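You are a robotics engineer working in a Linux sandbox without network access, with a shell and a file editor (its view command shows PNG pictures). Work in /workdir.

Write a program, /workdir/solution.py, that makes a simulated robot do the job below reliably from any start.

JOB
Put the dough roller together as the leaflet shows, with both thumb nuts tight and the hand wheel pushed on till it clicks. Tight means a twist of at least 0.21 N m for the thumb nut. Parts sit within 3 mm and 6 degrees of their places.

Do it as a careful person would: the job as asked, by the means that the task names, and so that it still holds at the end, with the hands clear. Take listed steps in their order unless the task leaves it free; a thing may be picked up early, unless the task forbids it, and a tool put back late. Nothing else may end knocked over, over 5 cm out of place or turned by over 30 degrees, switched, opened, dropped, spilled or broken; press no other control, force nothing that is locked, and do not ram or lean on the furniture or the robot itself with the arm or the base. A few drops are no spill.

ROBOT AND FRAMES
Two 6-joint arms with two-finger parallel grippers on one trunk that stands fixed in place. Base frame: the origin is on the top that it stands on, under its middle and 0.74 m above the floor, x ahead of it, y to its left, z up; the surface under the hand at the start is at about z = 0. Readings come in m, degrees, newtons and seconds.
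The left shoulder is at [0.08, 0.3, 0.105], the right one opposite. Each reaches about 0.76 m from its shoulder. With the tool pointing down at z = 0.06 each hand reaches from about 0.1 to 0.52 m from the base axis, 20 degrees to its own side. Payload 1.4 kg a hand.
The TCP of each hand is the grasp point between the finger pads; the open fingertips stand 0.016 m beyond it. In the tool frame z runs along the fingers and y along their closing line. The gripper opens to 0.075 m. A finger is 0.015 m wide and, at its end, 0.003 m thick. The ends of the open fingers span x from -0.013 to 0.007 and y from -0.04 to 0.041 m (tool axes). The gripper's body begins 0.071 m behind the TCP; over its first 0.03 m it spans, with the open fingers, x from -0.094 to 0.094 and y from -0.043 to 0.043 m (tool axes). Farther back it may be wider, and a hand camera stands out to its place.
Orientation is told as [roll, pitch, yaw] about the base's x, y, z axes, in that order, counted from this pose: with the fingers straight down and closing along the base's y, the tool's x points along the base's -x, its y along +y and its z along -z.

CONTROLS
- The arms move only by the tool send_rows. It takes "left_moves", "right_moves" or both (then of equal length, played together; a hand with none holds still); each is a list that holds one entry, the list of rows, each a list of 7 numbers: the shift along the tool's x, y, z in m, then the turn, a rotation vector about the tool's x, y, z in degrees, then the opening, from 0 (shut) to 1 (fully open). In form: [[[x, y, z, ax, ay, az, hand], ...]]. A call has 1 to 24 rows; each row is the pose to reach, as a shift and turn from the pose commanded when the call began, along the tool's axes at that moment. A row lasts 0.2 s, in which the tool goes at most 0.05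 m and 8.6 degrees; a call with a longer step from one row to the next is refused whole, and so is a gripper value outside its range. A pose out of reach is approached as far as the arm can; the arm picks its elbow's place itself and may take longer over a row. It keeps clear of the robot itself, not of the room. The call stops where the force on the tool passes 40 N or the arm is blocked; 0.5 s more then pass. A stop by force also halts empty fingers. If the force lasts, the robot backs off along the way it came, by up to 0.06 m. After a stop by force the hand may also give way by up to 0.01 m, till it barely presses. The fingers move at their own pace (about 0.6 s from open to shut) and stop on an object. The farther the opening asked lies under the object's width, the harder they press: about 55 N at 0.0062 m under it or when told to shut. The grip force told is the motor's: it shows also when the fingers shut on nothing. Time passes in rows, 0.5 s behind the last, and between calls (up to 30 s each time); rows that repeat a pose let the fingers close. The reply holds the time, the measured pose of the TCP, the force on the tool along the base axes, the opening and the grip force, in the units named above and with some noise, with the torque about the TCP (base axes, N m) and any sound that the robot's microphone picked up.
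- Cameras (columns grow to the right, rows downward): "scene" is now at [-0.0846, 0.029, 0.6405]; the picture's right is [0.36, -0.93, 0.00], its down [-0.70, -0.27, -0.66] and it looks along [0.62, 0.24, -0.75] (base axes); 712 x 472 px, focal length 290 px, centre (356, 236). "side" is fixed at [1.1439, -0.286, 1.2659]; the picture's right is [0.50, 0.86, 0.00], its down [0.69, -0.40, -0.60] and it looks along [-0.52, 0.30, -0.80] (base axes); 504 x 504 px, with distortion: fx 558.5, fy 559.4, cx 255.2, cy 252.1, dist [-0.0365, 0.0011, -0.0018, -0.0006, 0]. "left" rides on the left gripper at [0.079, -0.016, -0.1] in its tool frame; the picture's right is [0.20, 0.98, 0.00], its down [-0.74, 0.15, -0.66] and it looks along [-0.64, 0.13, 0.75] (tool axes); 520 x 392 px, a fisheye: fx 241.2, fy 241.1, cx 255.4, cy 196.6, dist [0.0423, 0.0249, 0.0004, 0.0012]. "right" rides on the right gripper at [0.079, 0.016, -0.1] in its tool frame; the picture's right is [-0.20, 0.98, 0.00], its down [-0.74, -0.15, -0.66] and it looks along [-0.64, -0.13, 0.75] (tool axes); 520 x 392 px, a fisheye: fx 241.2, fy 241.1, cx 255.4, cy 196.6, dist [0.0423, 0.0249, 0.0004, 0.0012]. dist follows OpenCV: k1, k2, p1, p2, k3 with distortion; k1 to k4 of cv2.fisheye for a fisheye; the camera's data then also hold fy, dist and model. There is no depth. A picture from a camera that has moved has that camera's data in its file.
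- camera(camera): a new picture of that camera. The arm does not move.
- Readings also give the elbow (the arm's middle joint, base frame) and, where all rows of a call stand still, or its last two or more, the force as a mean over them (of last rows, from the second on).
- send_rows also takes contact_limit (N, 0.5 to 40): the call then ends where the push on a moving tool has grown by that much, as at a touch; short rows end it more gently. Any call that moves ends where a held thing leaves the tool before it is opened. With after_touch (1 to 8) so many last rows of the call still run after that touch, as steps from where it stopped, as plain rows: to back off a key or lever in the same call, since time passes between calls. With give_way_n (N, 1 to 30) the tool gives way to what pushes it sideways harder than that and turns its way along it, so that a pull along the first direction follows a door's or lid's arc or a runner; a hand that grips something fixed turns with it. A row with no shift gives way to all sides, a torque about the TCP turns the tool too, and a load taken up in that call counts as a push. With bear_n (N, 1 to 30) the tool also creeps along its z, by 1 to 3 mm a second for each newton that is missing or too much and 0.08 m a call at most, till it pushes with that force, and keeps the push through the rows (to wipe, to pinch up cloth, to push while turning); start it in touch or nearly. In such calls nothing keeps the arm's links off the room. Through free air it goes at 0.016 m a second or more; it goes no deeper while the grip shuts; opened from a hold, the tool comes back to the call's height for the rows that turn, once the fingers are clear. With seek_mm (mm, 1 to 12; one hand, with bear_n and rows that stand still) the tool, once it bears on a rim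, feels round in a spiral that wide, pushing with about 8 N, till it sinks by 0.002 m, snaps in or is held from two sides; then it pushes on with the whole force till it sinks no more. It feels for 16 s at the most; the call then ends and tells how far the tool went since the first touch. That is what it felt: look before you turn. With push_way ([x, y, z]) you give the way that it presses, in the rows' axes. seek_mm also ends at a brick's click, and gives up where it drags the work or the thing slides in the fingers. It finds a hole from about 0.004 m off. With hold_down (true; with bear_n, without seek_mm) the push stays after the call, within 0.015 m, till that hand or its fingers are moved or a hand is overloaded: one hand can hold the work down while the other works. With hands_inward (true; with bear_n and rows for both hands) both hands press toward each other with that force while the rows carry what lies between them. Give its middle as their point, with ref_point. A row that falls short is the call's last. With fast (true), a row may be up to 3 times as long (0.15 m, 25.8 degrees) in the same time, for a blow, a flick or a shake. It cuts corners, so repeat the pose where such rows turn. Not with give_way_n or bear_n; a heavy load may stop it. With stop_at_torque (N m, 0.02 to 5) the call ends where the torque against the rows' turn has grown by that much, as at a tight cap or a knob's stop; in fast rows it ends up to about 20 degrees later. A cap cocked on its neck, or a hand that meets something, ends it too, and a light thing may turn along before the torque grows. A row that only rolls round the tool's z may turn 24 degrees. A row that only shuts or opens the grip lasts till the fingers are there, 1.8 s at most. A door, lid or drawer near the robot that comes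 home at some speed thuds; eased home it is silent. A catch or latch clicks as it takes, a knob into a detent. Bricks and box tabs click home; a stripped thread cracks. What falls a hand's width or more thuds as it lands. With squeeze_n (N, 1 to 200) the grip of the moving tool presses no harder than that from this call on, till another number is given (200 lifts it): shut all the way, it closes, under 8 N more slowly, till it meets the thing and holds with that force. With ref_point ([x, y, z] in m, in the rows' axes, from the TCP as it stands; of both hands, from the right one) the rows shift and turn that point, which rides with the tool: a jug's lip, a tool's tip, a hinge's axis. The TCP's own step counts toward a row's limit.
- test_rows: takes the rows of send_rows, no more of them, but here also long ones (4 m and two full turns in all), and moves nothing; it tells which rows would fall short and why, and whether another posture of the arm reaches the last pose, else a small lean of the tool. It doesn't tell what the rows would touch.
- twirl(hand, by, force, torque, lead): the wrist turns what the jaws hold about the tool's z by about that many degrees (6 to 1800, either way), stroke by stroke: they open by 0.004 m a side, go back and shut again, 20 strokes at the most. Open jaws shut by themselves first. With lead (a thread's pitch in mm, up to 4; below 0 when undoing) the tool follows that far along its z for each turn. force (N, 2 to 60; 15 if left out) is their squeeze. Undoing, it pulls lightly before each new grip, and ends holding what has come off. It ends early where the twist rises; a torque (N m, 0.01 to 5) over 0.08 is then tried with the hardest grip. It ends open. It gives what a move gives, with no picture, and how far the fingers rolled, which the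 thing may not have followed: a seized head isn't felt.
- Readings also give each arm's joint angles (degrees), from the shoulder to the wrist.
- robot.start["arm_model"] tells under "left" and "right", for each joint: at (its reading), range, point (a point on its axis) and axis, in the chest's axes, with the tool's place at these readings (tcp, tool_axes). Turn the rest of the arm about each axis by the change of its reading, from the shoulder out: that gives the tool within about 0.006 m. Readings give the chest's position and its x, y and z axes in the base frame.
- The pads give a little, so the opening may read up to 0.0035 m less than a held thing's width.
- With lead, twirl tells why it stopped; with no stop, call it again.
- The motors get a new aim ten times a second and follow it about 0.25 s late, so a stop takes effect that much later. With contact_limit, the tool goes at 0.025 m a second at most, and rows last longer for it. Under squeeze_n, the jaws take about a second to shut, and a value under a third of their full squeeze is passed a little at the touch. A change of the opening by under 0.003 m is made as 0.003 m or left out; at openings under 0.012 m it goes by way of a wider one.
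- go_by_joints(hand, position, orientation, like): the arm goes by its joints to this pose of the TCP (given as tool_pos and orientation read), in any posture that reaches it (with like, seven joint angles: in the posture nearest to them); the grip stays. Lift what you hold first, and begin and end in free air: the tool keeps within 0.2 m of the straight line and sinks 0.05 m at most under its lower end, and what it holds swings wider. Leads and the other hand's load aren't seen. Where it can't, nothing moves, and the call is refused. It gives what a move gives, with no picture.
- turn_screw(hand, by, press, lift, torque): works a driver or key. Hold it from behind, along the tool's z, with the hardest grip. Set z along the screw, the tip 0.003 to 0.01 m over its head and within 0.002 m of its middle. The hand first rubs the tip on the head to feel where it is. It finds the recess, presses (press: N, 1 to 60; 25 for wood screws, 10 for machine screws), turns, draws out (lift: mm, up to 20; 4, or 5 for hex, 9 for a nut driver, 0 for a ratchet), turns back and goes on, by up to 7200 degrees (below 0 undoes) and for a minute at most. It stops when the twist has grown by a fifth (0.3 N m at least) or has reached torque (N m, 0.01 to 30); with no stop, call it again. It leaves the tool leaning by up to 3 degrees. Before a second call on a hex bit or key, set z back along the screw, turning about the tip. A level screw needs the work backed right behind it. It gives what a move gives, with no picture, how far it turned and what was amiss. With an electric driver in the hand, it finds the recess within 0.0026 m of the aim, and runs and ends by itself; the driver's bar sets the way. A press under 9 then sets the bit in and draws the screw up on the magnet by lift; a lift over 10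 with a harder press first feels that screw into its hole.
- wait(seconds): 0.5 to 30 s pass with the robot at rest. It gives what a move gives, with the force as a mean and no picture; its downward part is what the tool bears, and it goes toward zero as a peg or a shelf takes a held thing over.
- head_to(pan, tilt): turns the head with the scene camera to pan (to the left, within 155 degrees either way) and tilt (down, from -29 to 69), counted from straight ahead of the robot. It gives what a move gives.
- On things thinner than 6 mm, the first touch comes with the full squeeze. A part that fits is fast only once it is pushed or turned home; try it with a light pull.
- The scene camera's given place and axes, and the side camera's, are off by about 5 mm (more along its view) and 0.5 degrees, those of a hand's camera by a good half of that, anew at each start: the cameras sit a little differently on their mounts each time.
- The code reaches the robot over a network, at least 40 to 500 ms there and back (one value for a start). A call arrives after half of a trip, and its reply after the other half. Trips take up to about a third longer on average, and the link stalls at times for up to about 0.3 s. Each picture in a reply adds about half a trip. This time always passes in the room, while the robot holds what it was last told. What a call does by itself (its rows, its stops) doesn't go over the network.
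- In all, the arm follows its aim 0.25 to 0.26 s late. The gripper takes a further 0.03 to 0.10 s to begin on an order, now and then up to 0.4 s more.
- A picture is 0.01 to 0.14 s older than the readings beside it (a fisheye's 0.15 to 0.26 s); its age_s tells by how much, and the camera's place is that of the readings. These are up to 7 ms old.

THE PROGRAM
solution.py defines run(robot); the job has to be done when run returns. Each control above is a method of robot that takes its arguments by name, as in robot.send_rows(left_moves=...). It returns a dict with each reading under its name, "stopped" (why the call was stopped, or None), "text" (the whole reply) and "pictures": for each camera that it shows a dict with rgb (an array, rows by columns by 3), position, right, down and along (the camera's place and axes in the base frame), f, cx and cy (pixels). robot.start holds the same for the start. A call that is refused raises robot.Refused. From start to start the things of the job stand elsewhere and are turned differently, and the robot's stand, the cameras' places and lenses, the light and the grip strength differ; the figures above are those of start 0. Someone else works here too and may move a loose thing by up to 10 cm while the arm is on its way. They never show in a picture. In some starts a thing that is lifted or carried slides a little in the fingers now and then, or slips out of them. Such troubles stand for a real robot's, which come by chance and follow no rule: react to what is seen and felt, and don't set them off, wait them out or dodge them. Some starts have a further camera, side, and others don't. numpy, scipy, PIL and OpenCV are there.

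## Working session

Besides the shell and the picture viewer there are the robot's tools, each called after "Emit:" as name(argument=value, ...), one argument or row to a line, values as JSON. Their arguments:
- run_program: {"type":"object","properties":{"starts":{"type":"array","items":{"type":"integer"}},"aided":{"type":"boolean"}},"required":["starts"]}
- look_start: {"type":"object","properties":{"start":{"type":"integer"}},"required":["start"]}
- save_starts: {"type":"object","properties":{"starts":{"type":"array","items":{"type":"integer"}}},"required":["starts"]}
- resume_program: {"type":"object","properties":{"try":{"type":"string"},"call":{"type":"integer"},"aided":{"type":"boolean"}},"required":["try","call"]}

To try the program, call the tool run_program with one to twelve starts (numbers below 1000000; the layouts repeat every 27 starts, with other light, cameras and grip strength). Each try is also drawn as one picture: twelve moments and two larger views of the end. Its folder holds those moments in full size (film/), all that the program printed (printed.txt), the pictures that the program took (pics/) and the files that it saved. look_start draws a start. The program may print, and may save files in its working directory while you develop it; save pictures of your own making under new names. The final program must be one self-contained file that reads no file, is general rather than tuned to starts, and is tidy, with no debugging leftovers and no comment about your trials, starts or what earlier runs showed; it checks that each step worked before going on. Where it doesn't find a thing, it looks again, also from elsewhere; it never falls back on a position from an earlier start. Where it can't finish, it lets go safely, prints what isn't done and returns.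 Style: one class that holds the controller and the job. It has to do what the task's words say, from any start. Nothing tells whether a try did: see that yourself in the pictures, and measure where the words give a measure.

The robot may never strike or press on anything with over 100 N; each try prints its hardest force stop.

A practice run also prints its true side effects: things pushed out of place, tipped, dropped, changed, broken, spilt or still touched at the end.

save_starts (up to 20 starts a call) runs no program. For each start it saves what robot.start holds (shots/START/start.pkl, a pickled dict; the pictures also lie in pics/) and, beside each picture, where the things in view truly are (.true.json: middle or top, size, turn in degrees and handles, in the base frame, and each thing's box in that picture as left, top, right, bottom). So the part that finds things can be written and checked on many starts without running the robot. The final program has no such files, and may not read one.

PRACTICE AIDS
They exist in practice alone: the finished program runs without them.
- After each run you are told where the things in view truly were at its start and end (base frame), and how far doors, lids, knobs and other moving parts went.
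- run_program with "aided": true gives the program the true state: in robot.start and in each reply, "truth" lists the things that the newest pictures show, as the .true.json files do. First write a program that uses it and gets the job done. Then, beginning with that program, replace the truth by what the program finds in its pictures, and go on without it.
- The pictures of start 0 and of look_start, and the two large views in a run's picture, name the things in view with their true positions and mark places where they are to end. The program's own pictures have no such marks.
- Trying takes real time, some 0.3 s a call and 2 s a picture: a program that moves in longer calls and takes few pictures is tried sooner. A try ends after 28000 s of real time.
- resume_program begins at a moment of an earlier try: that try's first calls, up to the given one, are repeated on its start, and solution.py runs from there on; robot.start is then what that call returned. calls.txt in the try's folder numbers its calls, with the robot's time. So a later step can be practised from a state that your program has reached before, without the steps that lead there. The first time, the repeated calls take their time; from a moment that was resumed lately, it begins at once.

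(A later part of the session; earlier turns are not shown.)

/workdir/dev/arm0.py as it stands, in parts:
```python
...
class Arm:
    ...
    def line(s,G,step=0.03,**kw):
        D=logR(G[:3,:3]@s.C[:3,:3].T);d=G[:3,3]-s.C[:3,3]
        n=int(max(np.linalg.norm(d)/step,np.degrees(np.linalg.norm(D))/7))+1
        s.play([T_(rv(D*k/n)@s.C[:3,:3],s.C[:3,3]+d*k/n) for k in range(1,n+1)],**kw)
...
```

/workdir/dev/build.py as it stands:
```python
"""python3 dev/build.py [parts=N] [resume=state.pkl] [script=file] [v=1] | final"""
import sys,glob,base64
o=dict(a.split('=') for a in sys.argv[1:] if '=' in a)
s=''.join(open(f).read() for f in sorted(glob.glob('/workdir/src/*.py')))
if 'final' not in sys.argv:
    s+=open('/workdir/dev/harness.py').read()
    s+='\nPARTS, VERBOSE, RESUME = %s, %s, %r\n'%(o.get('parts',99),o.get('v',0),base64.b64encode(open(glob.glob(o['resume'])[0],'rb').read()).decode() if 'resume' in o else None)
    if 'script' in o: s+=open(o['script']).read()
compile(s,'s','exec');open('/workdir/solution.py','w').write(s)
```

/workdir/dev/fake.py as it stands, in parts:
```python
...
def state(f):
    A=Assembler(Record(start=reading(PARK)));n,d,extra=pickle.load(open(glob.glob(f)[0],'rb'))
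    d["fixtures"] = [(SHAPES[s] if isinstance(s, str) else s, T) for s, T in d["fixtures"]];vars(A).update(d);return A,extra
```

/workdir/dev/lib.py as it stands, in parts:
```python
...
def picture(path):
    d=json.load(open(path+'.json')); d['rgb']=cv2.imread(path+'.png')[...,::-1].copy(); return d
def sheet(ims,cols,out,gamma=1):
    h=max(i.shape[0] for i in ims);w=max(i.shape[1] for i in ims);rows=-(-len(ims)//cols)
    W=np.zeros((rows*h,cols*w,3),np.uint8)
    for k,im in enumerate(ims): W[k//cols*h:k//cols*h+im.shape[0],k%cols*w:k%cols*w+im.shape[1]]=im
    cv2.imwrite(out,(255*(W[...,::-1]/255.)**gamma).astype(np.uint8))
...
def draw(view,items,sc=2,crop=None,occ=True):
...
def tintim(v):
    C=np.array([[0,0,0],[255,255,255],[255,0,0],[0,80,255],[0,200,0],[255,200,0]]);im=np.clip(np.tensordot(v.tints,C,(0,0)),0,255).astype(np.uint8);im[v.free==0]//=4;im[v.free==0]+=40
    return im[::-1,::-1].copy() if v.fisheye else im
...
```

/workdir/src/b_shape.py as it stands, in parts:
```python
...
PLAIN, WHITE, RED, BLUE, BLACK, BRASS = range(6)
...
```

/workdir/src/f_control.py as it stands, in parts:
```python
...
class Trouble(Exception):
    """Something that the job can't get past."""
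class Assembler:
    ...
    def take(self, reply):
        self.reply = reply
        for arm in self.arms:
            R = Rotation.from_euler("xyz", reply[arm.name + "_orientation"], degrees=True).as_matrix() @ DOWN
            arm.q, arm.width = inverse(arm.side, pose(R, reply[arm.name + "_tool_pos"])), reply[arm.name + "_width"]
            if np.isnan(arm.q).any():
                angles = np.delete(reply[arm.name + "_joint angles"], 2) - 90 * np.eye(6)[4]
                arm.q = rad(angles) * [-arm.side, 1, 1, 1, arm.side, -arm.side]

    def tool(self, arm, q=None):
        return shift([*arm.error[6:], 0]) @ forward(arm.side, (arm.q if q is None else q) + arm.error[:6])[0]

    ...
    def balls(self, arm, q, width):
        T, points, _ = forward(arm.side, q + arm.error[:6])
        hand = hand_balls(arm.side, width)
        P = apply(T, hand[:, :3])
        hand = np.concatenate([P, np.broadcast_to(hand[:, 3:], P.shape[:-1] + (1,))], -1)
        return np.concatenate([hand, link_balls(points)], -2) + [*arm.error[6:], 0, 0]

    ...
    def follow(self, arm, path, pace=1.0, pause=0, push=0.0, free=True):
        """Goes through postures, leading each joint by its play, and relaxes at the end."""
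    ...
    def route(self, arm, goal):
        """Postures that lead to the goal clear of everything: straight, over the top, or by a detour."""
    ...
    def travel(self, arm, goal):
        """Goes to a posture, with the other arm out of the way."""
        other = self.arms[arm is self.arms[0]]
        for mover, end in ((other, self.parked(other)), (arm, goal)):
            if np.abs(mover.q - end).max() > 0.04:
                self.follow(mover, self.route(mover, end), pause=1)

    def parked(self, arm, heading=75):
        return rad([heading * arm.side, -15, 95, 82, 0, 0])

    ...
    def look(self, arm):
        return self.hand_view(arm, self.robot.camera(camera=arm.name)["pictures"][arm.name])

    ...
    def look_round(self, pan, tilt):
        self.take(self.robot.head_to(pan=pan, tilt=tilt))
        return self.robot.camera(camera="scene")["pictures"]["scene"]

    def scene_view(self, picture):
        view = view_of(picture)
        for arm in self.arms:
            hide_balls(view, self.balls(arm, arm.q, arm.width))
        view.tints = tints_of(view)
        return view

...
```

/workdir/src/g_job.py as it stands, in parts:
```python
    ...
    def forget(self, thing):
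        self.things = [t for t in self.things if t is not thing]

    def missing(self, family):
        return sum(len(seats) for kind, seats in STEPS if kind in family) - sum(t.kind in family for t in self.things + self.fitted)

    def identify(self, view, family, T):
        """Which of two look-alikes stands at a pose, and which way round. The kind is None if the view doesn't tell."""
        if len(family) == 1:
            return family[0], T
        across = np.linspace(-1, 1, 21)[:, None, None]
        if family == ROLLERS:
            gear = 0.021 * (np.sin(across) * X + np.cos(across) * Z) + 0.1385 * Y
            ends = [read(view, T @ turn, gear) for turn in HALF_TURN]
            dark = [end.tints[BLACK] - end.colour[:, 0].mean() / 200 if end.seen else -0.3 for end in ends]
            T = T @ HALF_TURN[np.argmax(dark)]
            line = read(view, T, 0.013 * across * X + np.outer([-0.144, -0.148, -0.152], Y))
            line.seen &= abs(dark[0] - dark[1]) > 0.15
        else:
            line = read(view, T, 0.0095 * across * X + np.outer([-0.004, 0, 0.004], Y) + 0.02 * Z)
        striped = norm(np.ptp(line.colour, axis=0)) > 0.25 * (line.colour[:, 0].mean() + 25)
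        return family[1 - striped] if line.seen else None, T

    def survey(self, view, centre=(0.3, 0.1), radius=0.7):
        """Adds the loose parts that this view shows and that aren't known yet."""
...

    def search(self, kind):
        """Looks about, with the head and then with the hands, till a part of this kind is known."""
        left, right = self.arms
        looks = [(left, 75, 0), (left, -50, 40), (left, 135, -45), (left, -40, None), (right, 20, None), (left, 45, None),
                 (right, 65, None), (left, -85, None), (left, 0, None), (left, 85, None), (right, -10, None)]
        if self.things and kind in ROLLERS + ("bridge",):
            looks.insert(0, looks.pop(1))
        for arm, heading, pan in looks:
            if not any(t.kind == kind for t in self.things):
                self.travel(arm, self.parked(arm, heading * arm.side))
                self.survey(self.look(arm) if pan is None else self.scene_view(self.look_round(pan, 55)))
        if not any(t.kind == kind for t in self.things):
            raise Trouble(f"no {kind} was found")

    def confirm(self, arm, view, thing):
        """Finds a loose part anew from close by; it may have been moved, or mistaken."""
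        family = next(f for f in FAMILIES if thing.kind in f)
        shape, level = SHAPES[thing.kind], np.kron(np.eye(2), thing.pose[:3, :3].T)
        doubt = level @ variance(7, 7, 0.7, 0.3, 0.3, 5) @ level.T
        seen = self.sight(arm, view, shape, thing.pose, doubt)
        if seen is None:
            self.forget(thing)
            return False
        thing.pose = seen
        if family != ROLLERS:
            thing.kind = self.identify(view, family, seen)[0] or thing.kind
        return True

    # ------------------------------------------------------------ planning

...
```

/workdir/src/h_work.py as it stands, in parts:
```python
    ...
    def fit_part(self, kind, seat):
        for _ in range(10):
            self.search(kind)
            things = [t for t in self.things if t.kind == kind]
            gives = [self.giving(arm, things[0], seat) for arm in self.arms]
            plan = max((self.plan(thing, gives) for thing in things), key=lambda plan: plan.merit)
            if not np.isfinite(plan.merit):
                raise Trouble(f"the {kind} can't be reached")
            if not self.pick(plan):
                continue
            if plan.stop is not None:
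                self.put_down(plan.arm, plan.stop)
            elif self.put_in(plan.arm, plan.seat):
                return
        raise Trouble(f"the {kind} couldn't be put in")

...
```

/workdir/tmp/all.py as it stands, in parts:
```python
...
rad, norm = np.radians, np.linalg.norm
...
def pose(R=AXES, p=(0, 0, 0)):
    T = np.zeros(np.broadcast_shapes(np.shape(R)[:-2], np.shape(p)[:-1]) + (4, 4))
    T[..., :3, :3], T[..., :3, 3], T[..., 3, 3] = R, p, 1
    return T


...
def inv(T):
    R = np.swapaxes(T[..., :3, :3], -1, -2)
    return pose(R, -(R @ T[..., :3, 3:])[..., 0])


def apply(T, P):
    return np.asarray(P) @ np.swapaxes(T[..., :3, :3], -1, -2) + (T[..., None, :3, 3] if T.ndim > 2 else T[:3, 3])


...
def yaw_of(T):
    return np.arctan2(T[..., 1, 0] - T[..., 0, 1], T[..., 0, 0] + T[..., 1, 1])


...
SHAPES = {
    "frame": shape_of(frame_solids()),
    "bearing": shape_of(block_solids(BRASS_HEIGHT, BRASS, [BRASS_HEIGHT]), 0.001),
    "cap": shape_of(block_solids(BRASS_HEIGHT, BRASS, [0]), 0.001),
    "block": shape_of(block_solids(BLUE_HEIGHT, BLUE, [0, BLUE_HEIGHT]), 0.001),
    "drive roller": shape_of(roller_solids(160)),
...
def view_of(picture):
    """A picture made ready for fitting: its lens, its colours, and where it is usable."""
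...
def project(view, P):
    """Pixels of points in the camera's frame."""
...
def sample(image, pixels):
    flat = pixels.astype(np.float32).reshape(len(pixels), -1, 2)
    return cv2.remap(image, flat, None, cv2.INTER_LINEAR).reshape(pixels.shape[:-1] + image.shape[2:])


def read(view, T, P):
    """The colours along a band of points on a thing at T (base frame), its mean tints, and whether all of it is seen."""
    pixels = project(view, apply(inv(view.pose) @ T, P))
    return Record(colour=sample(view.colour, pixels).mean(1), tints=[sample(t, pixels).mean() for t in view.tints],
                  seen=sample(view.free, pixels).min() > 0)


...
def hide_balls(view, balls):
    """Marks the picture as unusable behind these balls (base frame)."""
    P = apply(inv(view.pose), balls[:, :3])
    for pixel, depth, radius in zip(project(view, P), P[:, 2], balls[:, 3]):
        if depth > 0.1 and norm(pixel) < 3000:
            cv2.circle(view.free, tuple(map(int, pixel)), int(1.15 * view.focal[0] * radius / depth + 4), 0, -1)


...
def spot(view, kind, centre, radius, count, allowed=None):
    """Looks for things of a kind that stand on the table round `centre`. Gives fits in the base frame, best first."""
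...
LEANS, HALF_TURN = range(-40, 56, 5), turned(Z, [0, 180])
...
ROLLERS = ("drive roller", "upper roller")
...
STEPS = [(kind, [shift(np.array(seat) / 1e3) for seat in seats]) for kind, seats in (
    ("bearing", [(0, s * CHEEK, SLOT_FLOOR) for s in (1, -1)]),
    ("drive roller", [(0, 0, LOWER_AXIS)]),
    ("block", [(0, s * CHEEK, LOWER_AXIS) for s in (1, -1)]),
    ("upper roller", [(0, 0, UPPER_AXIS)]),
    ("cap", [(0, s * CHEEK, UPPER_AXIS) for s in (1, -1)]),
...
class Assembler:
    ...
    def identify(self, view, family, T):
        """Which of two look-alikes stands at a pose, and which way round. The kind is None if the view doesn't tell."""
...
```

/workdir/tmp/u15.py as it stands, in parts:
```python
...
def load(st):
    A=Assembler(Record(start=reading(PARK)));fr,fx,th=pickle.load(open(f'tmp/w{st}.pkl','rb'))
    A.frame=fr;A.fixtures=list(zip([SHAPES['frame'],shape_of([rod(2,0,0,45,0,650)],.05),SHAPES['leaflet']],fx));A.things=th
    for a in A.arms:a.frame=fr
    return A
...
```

```bash
cd /workdir; R=runs/014_start0; ls $R/pics | tr '\n' ' '; cat > tmp/u17.py <<'E'
exec(open('dev/fake.py').read())
A,_=state('runs/014_start0/s0075*');A.arms[0].q=A.parked(A.arms[0],-50)
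f=sorted(glob.glob('runs/014_start0/pics/*scene.png'))
print(f)
v=A.scene_view(picture(f[-3][:-4]))
fs=spot(v,'drive roller',np.array([.3,.1]),.7,6,A.open_table)
for x in fs: print(x.pose[:3,3],np.degrees(yaw_of(x.pose)),x.quality,x.colour,A.identify(v,ROLLERS,x.pose)[0])
sheet([draw(v,[(SHAPES['drive roller'],inv(v.pose)@x.pose) for x in fs[:2]],2),cv2.resize(tintim(v),None,fx=2,fy=2)],1,'tmp/a.png')
E
python3 tmp/u17.py
```

```text
103_scene.json 103_scene.png 106_scene.json 106_scene.png 109_scene.json 109_scene.png 112_left.json 112_left.png 116_right.json 116_right.png 120_left.json 120_left.png 124_right.json 124_right.png 130_left.json 130_left.png 133_left.json 133_left.png 135_left.json 135_left.png 138_right.json 138_right.png ['runs/014_start0/pics/103_scene.png', 'runs/014_start0/pics/106_scene.png', 'runs/014_start0/pics/109_scene.png']
[0.597  0.0106 0.0328] 9.10487681097127 0.5941900585630315 0.9491024406588807 upper roller
[0.287  0.0281 0.0309] -85.34685044239473 0.3181963170744498 0.39577088356018064 upper roller
[ 0.8606 -0.3006  0.0293] 174.01450294856372 0.24176937432637585 0.42816654841105145 upper roller
[ 0.8245 -0.2127  0.0351] -139.37290013928546 0.19755748054719147 0.42000927502595925 drive roller
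[ 0.7994 -0.367   0.0342] -69.68012550784724 0.1499995488111301 0.4188407262166341 None
[0.1535 0.809  0.0337] -16.74901098093904 0.15118305810650892 0.40820495287577313 None
```

View /workdir/tmp/a.png

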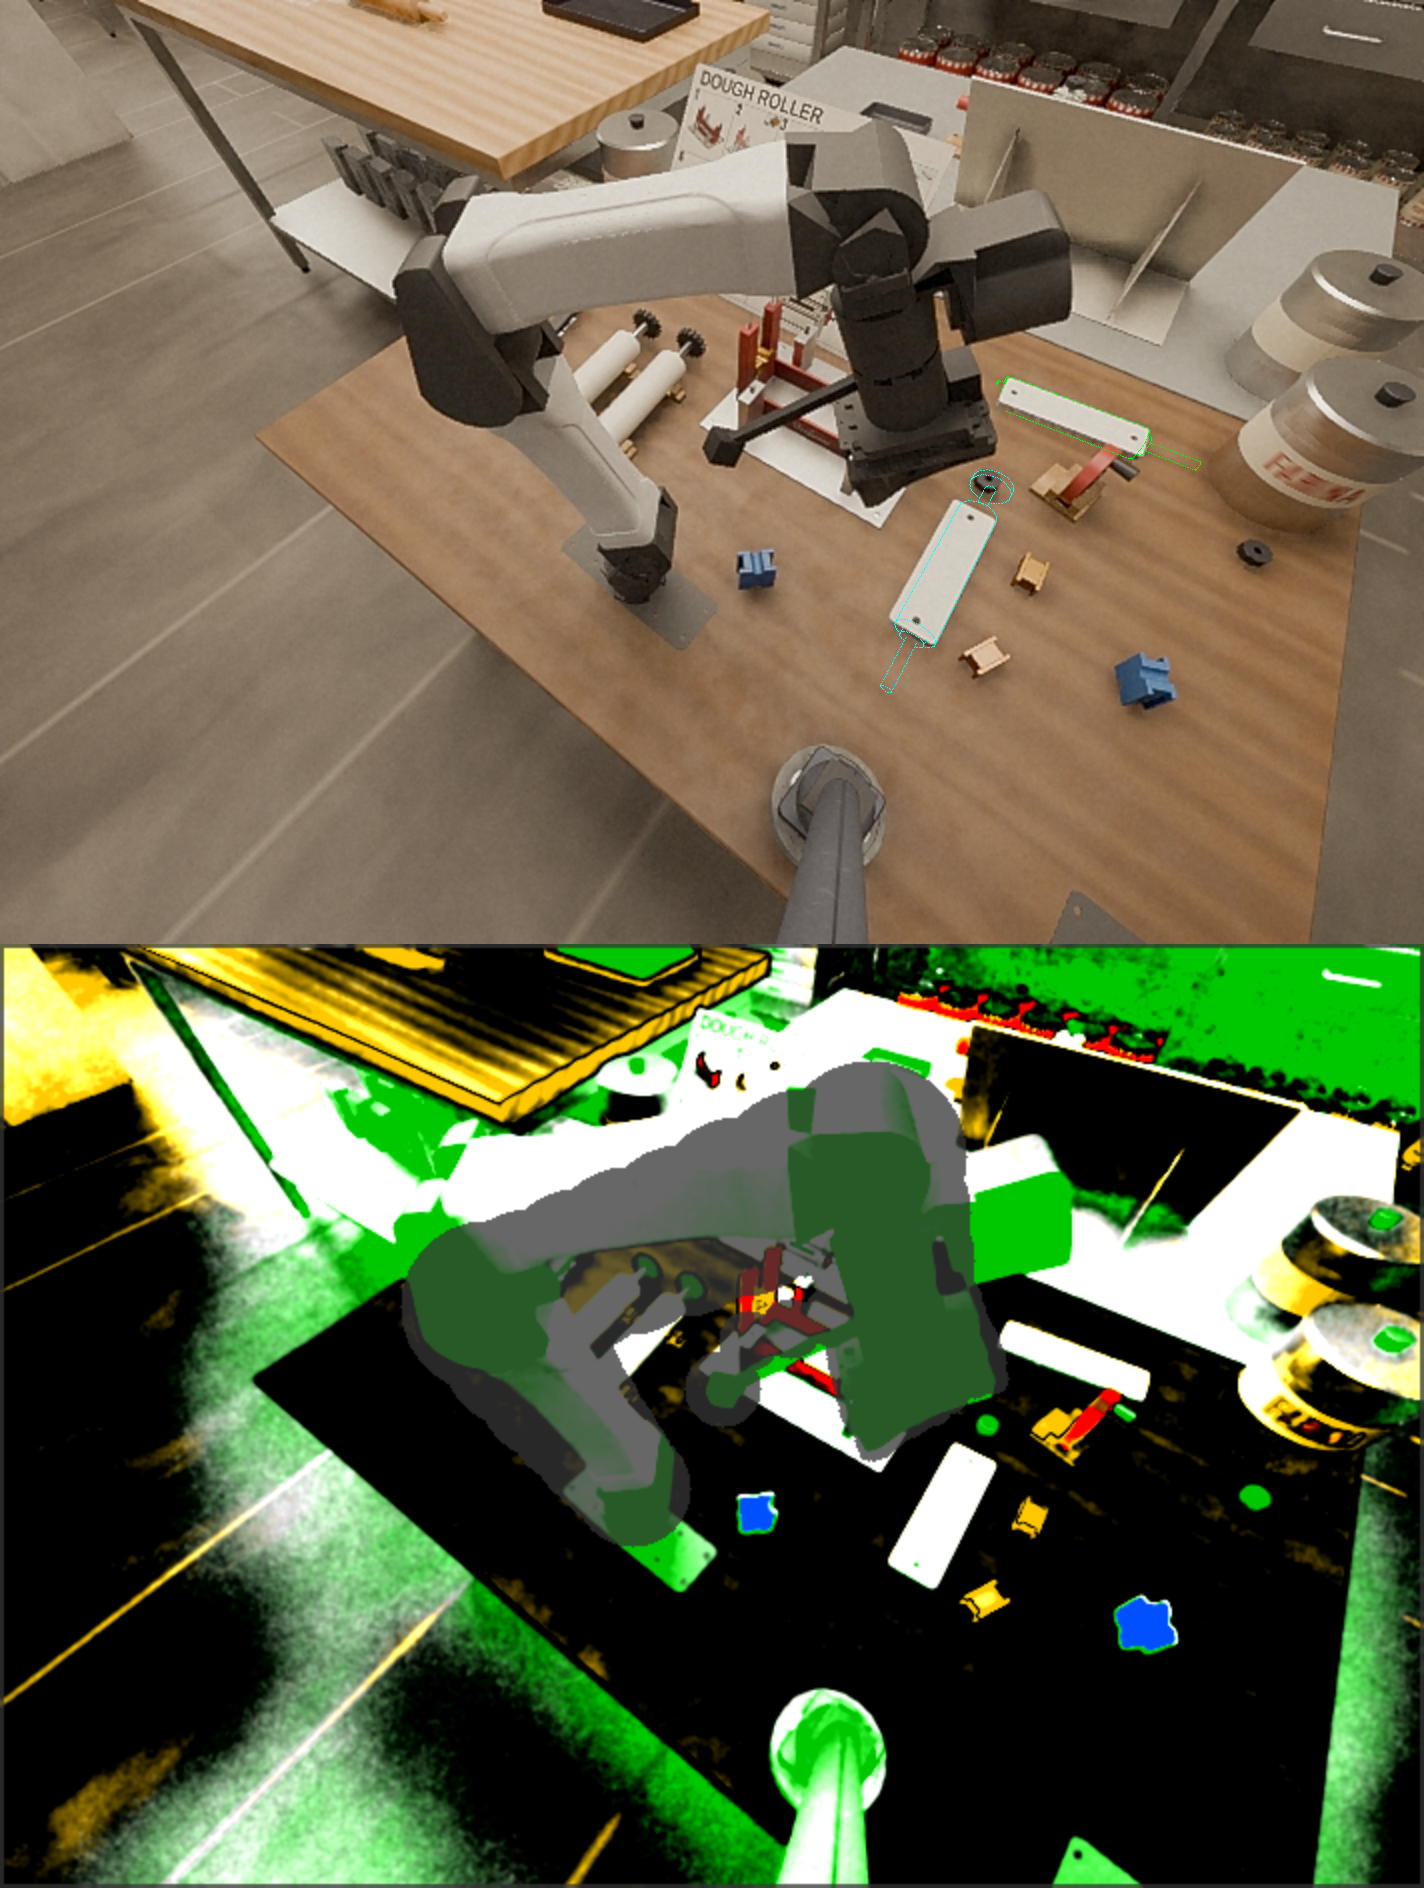

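```bash
cd /workdir; cat > tmp/u18.py <<'E'
exec(open('dev/fake.py').read())
A,_=state('runs/014_start0/s0075*');arm=A.arms[0]
pts=[];allp=[]
for st in range(27):
    fr,fx,th=pickle.load(open(f'tmp/w{st}.pkl','rb'))
    for t in th:
        if 'roller' in t.kind: pts.append(apply(t.pose,[[0,-.15,0],[0,.14,0],[0,0,0]]))
        elif t.kind=='bridge': allp.append(apply(t.pose,[[0,-.12,0],[0,.12,0]]))
pts.append([[.24,.41,.03],[.39,.489,.03],[.1,.52,.03]]);pts=np.array(pts);allp=np.array(allp)
print(pts[:,0,:2].round(2).tolist())
p=picture('runs/014_start0/pics/103_scene');print(p['position'])
for h,a,b,c in [(-50,-15,95,82),(-75,25,55,80),(-75,35,40,80),(-85,25,55,80),(-60,25,55,80),(-60,35,40,80),(-45,35,40,80),(135,10,75,70),(145,35,40,80),(-85,45,25,80)]:
    arm.q=rad([h,a,b,c,0,0]);v=view_of(p);hide_balls(v,A.balls(arm,arm.q,.075))
    f=lambda P:(sample(v.free,project(v,apply(inv(v.pose),P.reshape(-1,3)))).reshape(len(P),-1).min(1)>0).mean()
    print(h,a,b,c,A.tool(arm)[:3,3].round(2),'%.2f %.2f'%(f(pts),f(allp)))
E
python3 tmp/u18.py
```

```text
[[0.18, 0.36], [0.15, 0.43], [0.2, 0.4], [0.2, 0.48], [0.21, 0.47], [0.21, 0.39], [0.19, 0.36], [0.21, 0.44], [0.24, 0.39], [0.25, 0.31], [0.26, 0.37], [0.24, 0.45], [0.16, 0.37], [0.25, 0.34], [0.23, 0.42], [0.29, 0.35], [0.3, 0.43], [0.25, 0.43], [0.25, 0.51], [0.23, 0.47], [0.21, 0.39], [0.2, 0.3], [0.21, 0.38], [0.23, 0.36], [0.21, 0.44], [0.43, 0.36], [0.46, 0.43], [0.27, 0.34], [0.28, 0.43], [0.17, 0.37], [0.16, 0.45], [0.23, 0.44], [0.23, 0.52], [0.23, 0.43], [0.27, 0.51], [0.19, 0.33], [0.19, 0.41], [0.24, 0.41]]
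[-0.1033, 0.0477, 0.6317]
-50 -15 95 82 [0.19 0.12 0.23] 0.00 0.00
-75 25 55 80 [ 0.15 -0.1   0.21] 0.32 1.00
-75 35 40 80 [ 0.17 -0.15  0.21] 0.76 1.00
-85 25 55 80 [ 0.08 -0.12  0.21] 0.37 1.00
-60 25 55 80 [ 0.26 -0.06  0.21] 0.13 1.00
-60 35 40 80 [ 0.28 -0.11  0.21] 0.55 1.00
-45 35 40 80 [ 0.38 -0.03  0.21] 0.29 1.00
135 10 75 70 [-0.23  0.58  0.22] 0.97 0.70
145 35 40 80 [-0.34  0.57  0.21] 1.00 1.00
-85 45 25 80 [ 0.09 -0.21  0.21] 1.00 1.00
```

```bash
cd /workdir; python3 - <<'E'
s=open('/workdir/src/g_job.py').read()
a=s.index('    def search(');b=s.index('    def confirm(')
s=s[:a]+'''    def search(self, kinds):
        """Looks about, with the head and then with the hands, till all loose parts of these kinds are known."""
        left, right = self.arms
        for arm, heading in ((None, 15), (None, -35), (None, 55), (left, -40), (right, 20), (left, 45), (right, 65),
                             (left, -85), (left, 0), (left, 85), (right, -10)):
            if any(t.kind in kinds for t in self.things) and (arm or self.missing(kinds) <= 0):
                return
            if arm:
                self.travel(arm, self.parked(arm, heading * arm.side))
                self.survey(self.look(arm))
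                continue
            for arm in self.arms:
                self.travel(arm, rad([140 * arm.side, 30, 48, 80, 0, 0]))
            self.survey(self.scene_view(self.look_round(heading, 55)))
        if not any(t.kind in kinds for t in self.things):
            raise Trouble(f"no {kinds[0]} was found")

'''+s[b:]
open('/workdir/src/g_job.py','w').write(s)
s=open('/workdir/src/f_control.py').read()
s=s.replace('''        for mover, end in ((other, self.parked(other)), (arm, goal)):
            if np.abs(mover.q - end).max() > 0.04:
                self.follow(mover, self.route(mover, end), pause=1)''','''        if other.q[0] * other.side < 1.2 or self.tool(other)[2, 3] < 0.18:
            self.follow(other, self.route(other, self.parked(other)), pause=1)
        if np.abs(arm.q - goal).max() > 0.04:
            self.follow(arm, self.route(arm, goal), pause=1)''')
open('/workdir/src/f_control.py','w').write(s)
s=open('/workdir/src/h_work.py').read()
s=s.replace('''        for arm in self.arms:
            self.follow(arm, self.route(arm, self.parked(arm)), pause=1)
''','''        self.search([kind for kind, _ in STEPS])
''').replace('''            self.search(kind)
''','''            if not any(t.kind == kind for t in self.things):
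                self.search([kind])
''')
open('/workdir/src/h_work.py','w').write(s)
E
python3 dev/build.py parts=5 v=1 resume='runs/012_start0/s0075*'
```

```text
(no output)
```

Emit:
resume_program(
  try="012_start0",
  call=75,
)

```text
start 0: the program ran to its end; ended at 280 s after 34 calls; force stops 0; side effects: none; picture: runs/015_start0/film.png
truly, at the start (base frame, m): 
truly, at the end (base frame, m): 
 0.]
 102   follow left 1 moved [-159.78    0.83   -1.04    0.1    -0.25    0.78] miss [ 0.41 -0.06  0.71  0.57 -1.36  0.87] F [ 1. -2.  1.] w 32.1
 103   known [('wheel', 506, -45), ('plate', 302, 31), ('plate', 630, 4), ('block', 152, 196), ('block', 306, -183), ('cap', 232, -50), ('cap', 357, -49), ('nut', 563, -244), ('nut', 455, 47), ('bridge', 323, 704), ('upper roller', 230, 551)]
 103   route left 1 to [  0. -15.  95.  82.   0.   0.]
 104   follow left 1 moved [84.59  0.06 -0.71 -0.57  1.36 -0.87] miss [ 0.68  0.96 -1.47 -0.68  0.77 -0.49] F [ 3. -1.  5.] w 32.1
 105   known [('wheel', 506, -45), ('plate', 302, 31), ('plate', 630, 4), ('block', 152, 196), ('block', 306, -183), ('cap', 232, -50), ('cap', 357, -49), ('nut', 563, -244), ('nut', 455, 47), ('bridge', 323, 704), ('upper roller', 230, 551)]
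 105   route left 1 to [ 85. -15.  95.  82.   0.   0.]
 106   follow left 1 moved [84.32 -0.96  1.47  0.68 -0.77  0.49] miss [ 0.2  -0.77  1.7   0.47 -0.01  0.38] F [ 0. -4. -5.] w 32.1
 107   known [('wheel', 506, -45), ('plate', 302, 31), ('plate', 630, 4), ('block', 152, 196), ('block', 306, -183), ('cap', 232, -50), ('cap', 357, -49), ('nut', 563, -244), ('nut', 455, 47), ('bridge', 323, 704), ('upper roller', 230, 551)]
 107   route right 1 to [-10. -15.  95.  82.   0.   0.]
 108   follow right 1 moved [65.59 -0.43  0.87  0.67  1.11  0.56] miss [ 0.39 -0.62  0.68  0.14  0.18  0.37] F [-0.  1. -1.] w 75.0
 109   known [('wheel', 506, -45), ('plate', 302, 31), ('plate', 630, 4), ('block', 152, 196), ('block', 306, -183), ('cap', 232, -50), ('cap', 357, -49), ('nut', 563, -244), ('nut', 455, 47), ('bridge', 323, 704), ('upper roller', 230, 551)]
Traceback (most recent call last):
  File "solution.py", line 1452, in run
    script(A, extra)
    ~~~~~~^^^^^^^^^^
  File "solution.py", line 1467, in script
    A.work()
    ~~~~~~^^
  File "solution.py", line 1303, in work
    self.fit_part(kind, seat)
    ~~~~~~~~~~~~~^^^^^^^^^^^^
  File "solution.py", line 1358, in g
    out = f(self, *a, **k)
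  File "solution.py", line 1285, in fit_part
    self.search([kind])
    ~~~~~~~~~~~^^^^^^^^
  File "solution.py", line 1057, in search
    raise Trouble(f"no {kinds[0]} was found")
<run_path>.Trouble: no drive roller was found
 109 lead [array([[-0.44, -1.16, -1.06, -1.83, -1.14, -0.63],
       [ 0.33,  0.92,  0.78,  0.99,  0.64,  0.58]]), array([[-0.4 , -0.77, -0.99, -1.07, -0.82, -0.75],
       [ 0.41,  1.05,  0.4 ,  1.09,  0.64,  0.8 ]])] clock 279.1 real 177
```

```bash
cd /workdir; cat > tmp/u17.py <<'E'
exec(open('dev/fake.py').read())
A,_=state('runs/015_start0/s0075*')
for arm in A.arms: arm.q=rad([140 * arm.side, 30, 48, 80, 0, 0])
ims=[]
for f in sorted(glob.glob('runs/015_start0/pics/*scene.png'))[::2]:
  v=A.scene_view(picture(f[:-4]))
  fs=spot(v,'drive roller',np.array([.3,.1]),.7,6,A.open_table)
  for x in fs[:4]:
    T=x.pose;across = np.linspace(-1, 1, 21)[:, None, None];gear = 0.021 * (np.sin(across) * X + np.cos(across) * Z) + 0.1385 * Y
    ends = [read(v, T @ turn, gear) for turn in HALF_TURN]
    k,T=A.identify(v,ROLLERS,x.pose);line = read(v, T, 0.013 * across * X + np.outer([-0.144, -0.148, -0.152], Y))
    print(x.pose[:3,3],np.degrees(yaw_of(x.pose)).round(),round(x.quality,2),round(x.colour,2),k,[(e.seen,round(e.tints[BLACK],2),int(e.colour[:,0].mean())) for e in ends],line.seen,norm(np.ptp(line.colour, axis=0))/(line.colour[:, 0].mean() + 25))
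  ims.append(draw(v,[(SHAPES['drive roller'],inv(v.pose)@x.pose) for x in fs[:3]],3,30))
sheet(ims,2,'tmp/a.png')
E
python3 tmp/u17.py
```

```text
[0.2402 0.4726 0.0332] -81.0 0.87 0.74 None [(np.True_, np.float32(0.67), 57), (np.True_, np.float32(0.0), 107)] False 0.7161308
[0.2159 0.5489 0.0334] 99.0 0.63 0.72 None [(np.False_, np.float32(0.0), 118), (np.True_, np.float32(0.63), 39)] False 0.08745271
[0.6017 0.0078 0.029 ] 9.0 0.5 0.63 None [(np.True_, np.float32(0.0), 103), (np.True_, np.float32(0.0), 96)] True 0.09243755
[0.1904 0.546  0.0326] 98.0 0.48 0.62 drive roller [(np.False_, np.float32(0.0), 171), (np.True_, np.float32(0.02), 121)] True 0.83536065
[0.2274 0.5542 0.0334] 99.0 0.85 0.91 None [(np.False_, np.float32(0.0), 128), (np.True_, np.float32(0.66), 53)] False 0.054457262
[0.238 0.474 0.035] 99.0 0.85 0.83 None [(np.False_, np.float32(0.0), 112), (np.True_, np.float32(0.79), 55)] False 0.5415567
[0.2396 0.4756 0.0326] 99.0 0.86 0.76 None [(np.False_, np.float32(0.0), 112), (np.True_, np.float32(0.81), 53)] False 0.5891936
[0.6008 0.0104 0.0296] -172.0 0.54 0.61 None [(np.True_, np.float32(0.0), 94), (np.True_, np.float32(0.0), 103)] True 0.08041322
```

```bash
cd /workdir; cat > tmp/u19.py <<'E'
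exec(open('dev/fake.py').read())
A,_=state('runs/015_start0/s0075*')
for arm in A.arms: arm.q=rad([140 * arm.side, 30, 48, 80, 0, 0])
ims=[]
for f in sorted(glob.glob('runs/015_start0/pics/*scene.png')):
  v=A.scene_view(picture(f[:-4]));im=v.rgb.copy();e=cv2.morphologyEx(v.free,cv2.MORPH_GRADIENT,np.ones((2,2)))>0;im[e]=(0,255,0);ims.append(im)
sheet(ims,2,'tmp/a.png')
E
python3 tmp/u19.py
```

```text
(no output)
```

View /workdir/tmp/a.png

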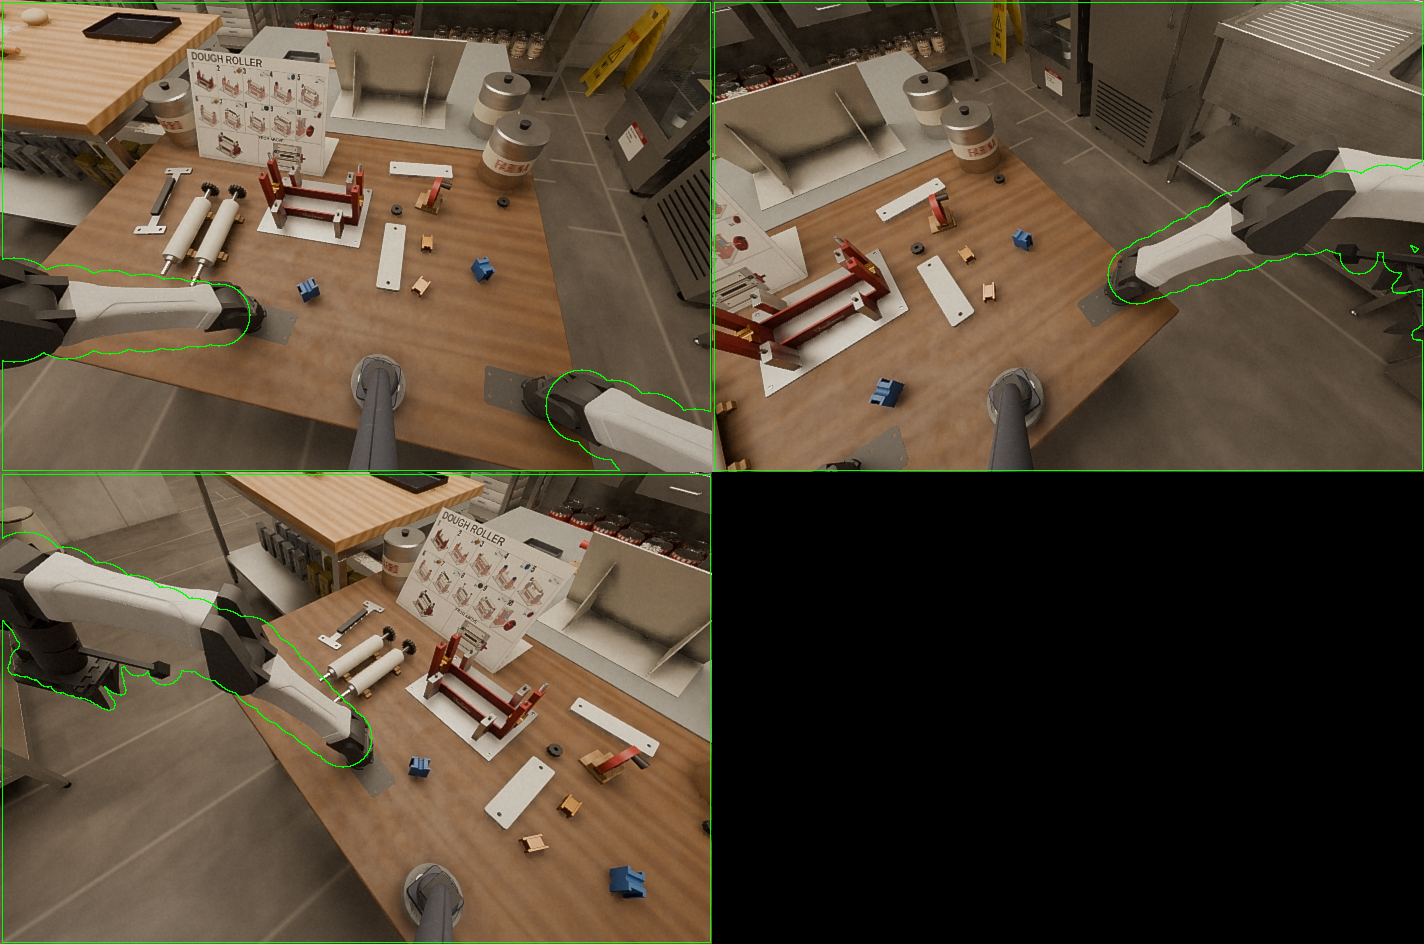

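```bash
cd /workdir; cat > tmp/u18.py <<'E'
exec(open('dev/fake.py').read())
A,_=state('runs/014_start0/s0075*');arm=A.arms[0]
ps=[picture(f[:-4]) for f in sorted(glob.glob('runs/015_start0/pics/*scene.png'))]
for k in (0,2):
 for h,a,b,c in [(140,30,48,80),(146,48,22,80),(-80,45,25,80)]:
    arm.q=rad([h,a,b,c,0,0]);v=view_of(ps[k]);hide_balls(v,A.balls(arm,arm.q,.075))
    print(k,h,a,b,c,A.tool(arm)[:3,3].round(2))
    for x in (.12,.08,.04,0): print(x,''.join('.' if sample(v.free,project(v,apply(inv(v.pose),np.array([[x,y,.033]]))))[0] else '#' for y in np.arange(.3,.66,.02)))
E
python3 tmp/u18.py
```

```text
0 140 30 48 80 [-0.3   0.59  0.21]
0.12 ..................
0.08 .##############...
0.04 ##################
0 .#################
0 146 48 22 80 [-0.39  0.6   0.2 ]
0.12 ..................
0.08 .#######..........
0.04 ############......
0 ###############...
0 -80 45 25 80 [ 0.13 -0.2   0.21]
0.12 #####.............
0.08 #####.............
0.04 #####.............
0 ..................
2 140 30 48 80 [-0.3   0.59  0.21]
0.12 ...##.............
0.08 ##################
0.04 ##################
0 .#################
2 146 48 22 80 [-0.39  0.6   0.2 ]
0.12 ..................
0.08 ########..........
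0.04 #############.....
0 #################.
2 -80 45 25 80 [ 0.13 -0.2   0.21]
0.12 ####..............
0.08 #####.............
0.04 ####..............
0 ..................
```

```bash
cd /workdir; python3 - <<'E'
s=open('/workdir/src/g_job.py').read()
a=s.index('        left, right = self.arms\n        for arm, heading in ((None, 15)');b=s.index('        if not any(t.kind in kinds for t in self.things):\n            raise')
s=s[:a]+'''        left, right = self.arms
        for pan, heading in ((15, 145), (-35, 145), (35, -80)):
            if self.missing(kinds) > 0:
                self.travel(right, rad([-130, 20, 62, 80, 0, 0]))
                self.travel(left, rad([heading, 45, 25, 80, 0, 0]))
                self.survey(self.scene_view(self.look_round(pan, 55)))
        for arm, heading in ((left, -40), (right, 20), (left, 45), (right, 65), (left, -85), (left, 0), (left, 85), (right, -10)):
            if not any(t.kind in kinds for t in self.things):
                self.travel(arm, self.parked(arm, heading * arm.side))
                self.survey(self.look(arm))
'''+s[b:]
s=s.replace('''            T = T @ HALF_TURN[np.argmax(dark)]
''','''            if abs(dark[0] - dark[1]) < 0.15:
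                return None, T
            T = T @ HALF_TURN[np.argmax(dark)]
''').replace('''            line.seen &= abs(dark[0] - dark[1]) > 0.15
''','').replace('''        return family[1 - striped] if line.seen else None, T
''','''        wanted = [kind for kind in family if self.missing([kind]) > 0]
        return family[1 - striped] if line.seen else wanted[0] if len(wanted) == 1 else None, T
''')
s=s.replace('''        if family != ROLLERS:
            thing.kind = self.identify(view, family, seen)[0] or thing.kind
''','''        if family != ROLLERS:
            self.forget(thing)
            thing.kind = self.identify(view, family, seen)[0] or thing.kind
            self.things.append(thing)
''')
open('/workdir/src/g_job.py','w').write(s)
E
python3 dev/build.py parts=5 v=1 resume='runs/012_start0/s0075*'
```

```text
(no output)
```

Emit:
resume_program(
  try="012_start0",
  call=75,
)

```text
start 0: the program ran to its end; ended at 386 s after 91 calls; force stops 3, the hardest at 56 N; side effects: dr lower is still touched; picture: runs/016_start0/film.png
truly, at the start (base frame, m): 
truly, at the end (base frame, m): 
-0.25] miss [ 0.06 -0.02 -0.07  0.99  0.1   0.36] F [ 1. -2. -3.] w 43.3
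 159       follow left 2 moved [ 0.    0.    0.   -0.89 -0.15 -0.29] miss [ 0.15  0.43 -0.02  0.68 -0.5   0.62] F [-0. -1. -4.] w 43.3
 160       follow left 2 moved [ 0.   -0.56  0.   -0.58  0.22 -0.53] miss [ 0.   -0.51  0.11  1.62  0.2   0.08] F [ 0. -1. -4.] w 43.3
 160     trim True [ 3.85 -0.88  6.85 -0.28 -3.37  0.4 ] -> [ 3.95 -1.84  3.83 -0.1  -2.91  0.28]
 161     held True q 0.92 n 169 [ 0.03  0.    0.01 -0.   -0.05 -0.  ]
 161     sight left frame q 0.72 n 246 [ 0.07  0.32  0.91 -0.14 -0.17  0.07] err [ 0.81  0.11 -0.08 -4.12 -1.43  0.09] [-13.23   3.06]
 162       follow left 2 moved [ 0.    0.25  0.   -1.57 -0.12 -0.3 ] miss [ 0.12  0.72  0.12  0.47 -0.65  0.1 ] F [ 2. -3. -5.] w 43.3
 163       follow left 2 moved [ 0.   -0.67  0.   -0.77  0.44  0.  ] miss [-0.09  0.37  0.01  0.99  0.21  0.45] F [ 2. -2. -4.] w 43.3
 164       follow left 2 moved [ 0.   -0.37  0.   -1.03  0.   -0.48] miss [0.26 0.04 0.17 0.92 0.03 0.  ] F [ 3. -3. -6.] w 43.3
 164     trim True [ 3.64 -1.35  4.28 -0.36 -2.96  0.32] -> [ 2.7  -2.73  4.79 -0.04 -2.58 -0.01]
 164     let_down from [-5.35  2.49 14.21 -0.18  1.55  0.01]
 165       follow left 1 moved [0.   1.62 0.   0.   0.   0.  ] miss [ 0.15 -0.66 -0.11 -0.19  0.1   1.27] F [-3. -5.  2.] w 43.3
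 165     let_down False at [-5.27  3.58  9.35  1.04  2.56 -0.38] F [-3. -5.  2.] w 43.3
 166     follow left 1 moved [-0.73 -0.49 -0.47 -1.23  0.64 -1.17] miss [ 0.47  0.35  0.5   0.31 -0.38  0.35] F [ 1. -1. -6.] w 43.3
Traceback (most recent call last):
  File "solution.py", line 1454, in run
    script(A, extra)
    ~~~~~~^^^^^^^^^^
  File "solution.py", line 1469, in script
    A.work()
    ~~~~~~^^
  File "solution.py", line 1305, in work
    self.fit_part(kind, seat)
    ~~~~~~~~~~~~~^^^^^^^^^^^^
  File "solution.py", line 1360, in g
    out = f(self, *a, **k)
  File "solution.py", line 1297, in fit_part
    elif self.put_in(plan.arm, plan.seat):
         ~~~~~~~~~~~^^^^^^^^^^^^^^^^^^^^^
  File "solution.py", line 1360, in g
    out = f(self, *a, **k)
  File "solution.py", line 1251, in put_in
    raise Trouble(f"the {thing.kind} doesn't go in")
<run_path>.Trouble: the drive roller doesn't go in
 166 lead [array([[ -0.59,  -2.26,  -2.35, -10.17,  -0.93,  -2.46],
       [  1.38,  -0.12,   0.71,   0.47,   1.74,   1.81]]), array([[-0.25, -0.9 , -1.2 , -1.07, -0.9 , -0.75],
       [ 0.5 ,  1.16,  0.8 ,  1.4 ,  1.1 ,  0.8 ]])] clock 386.2 real 574
```

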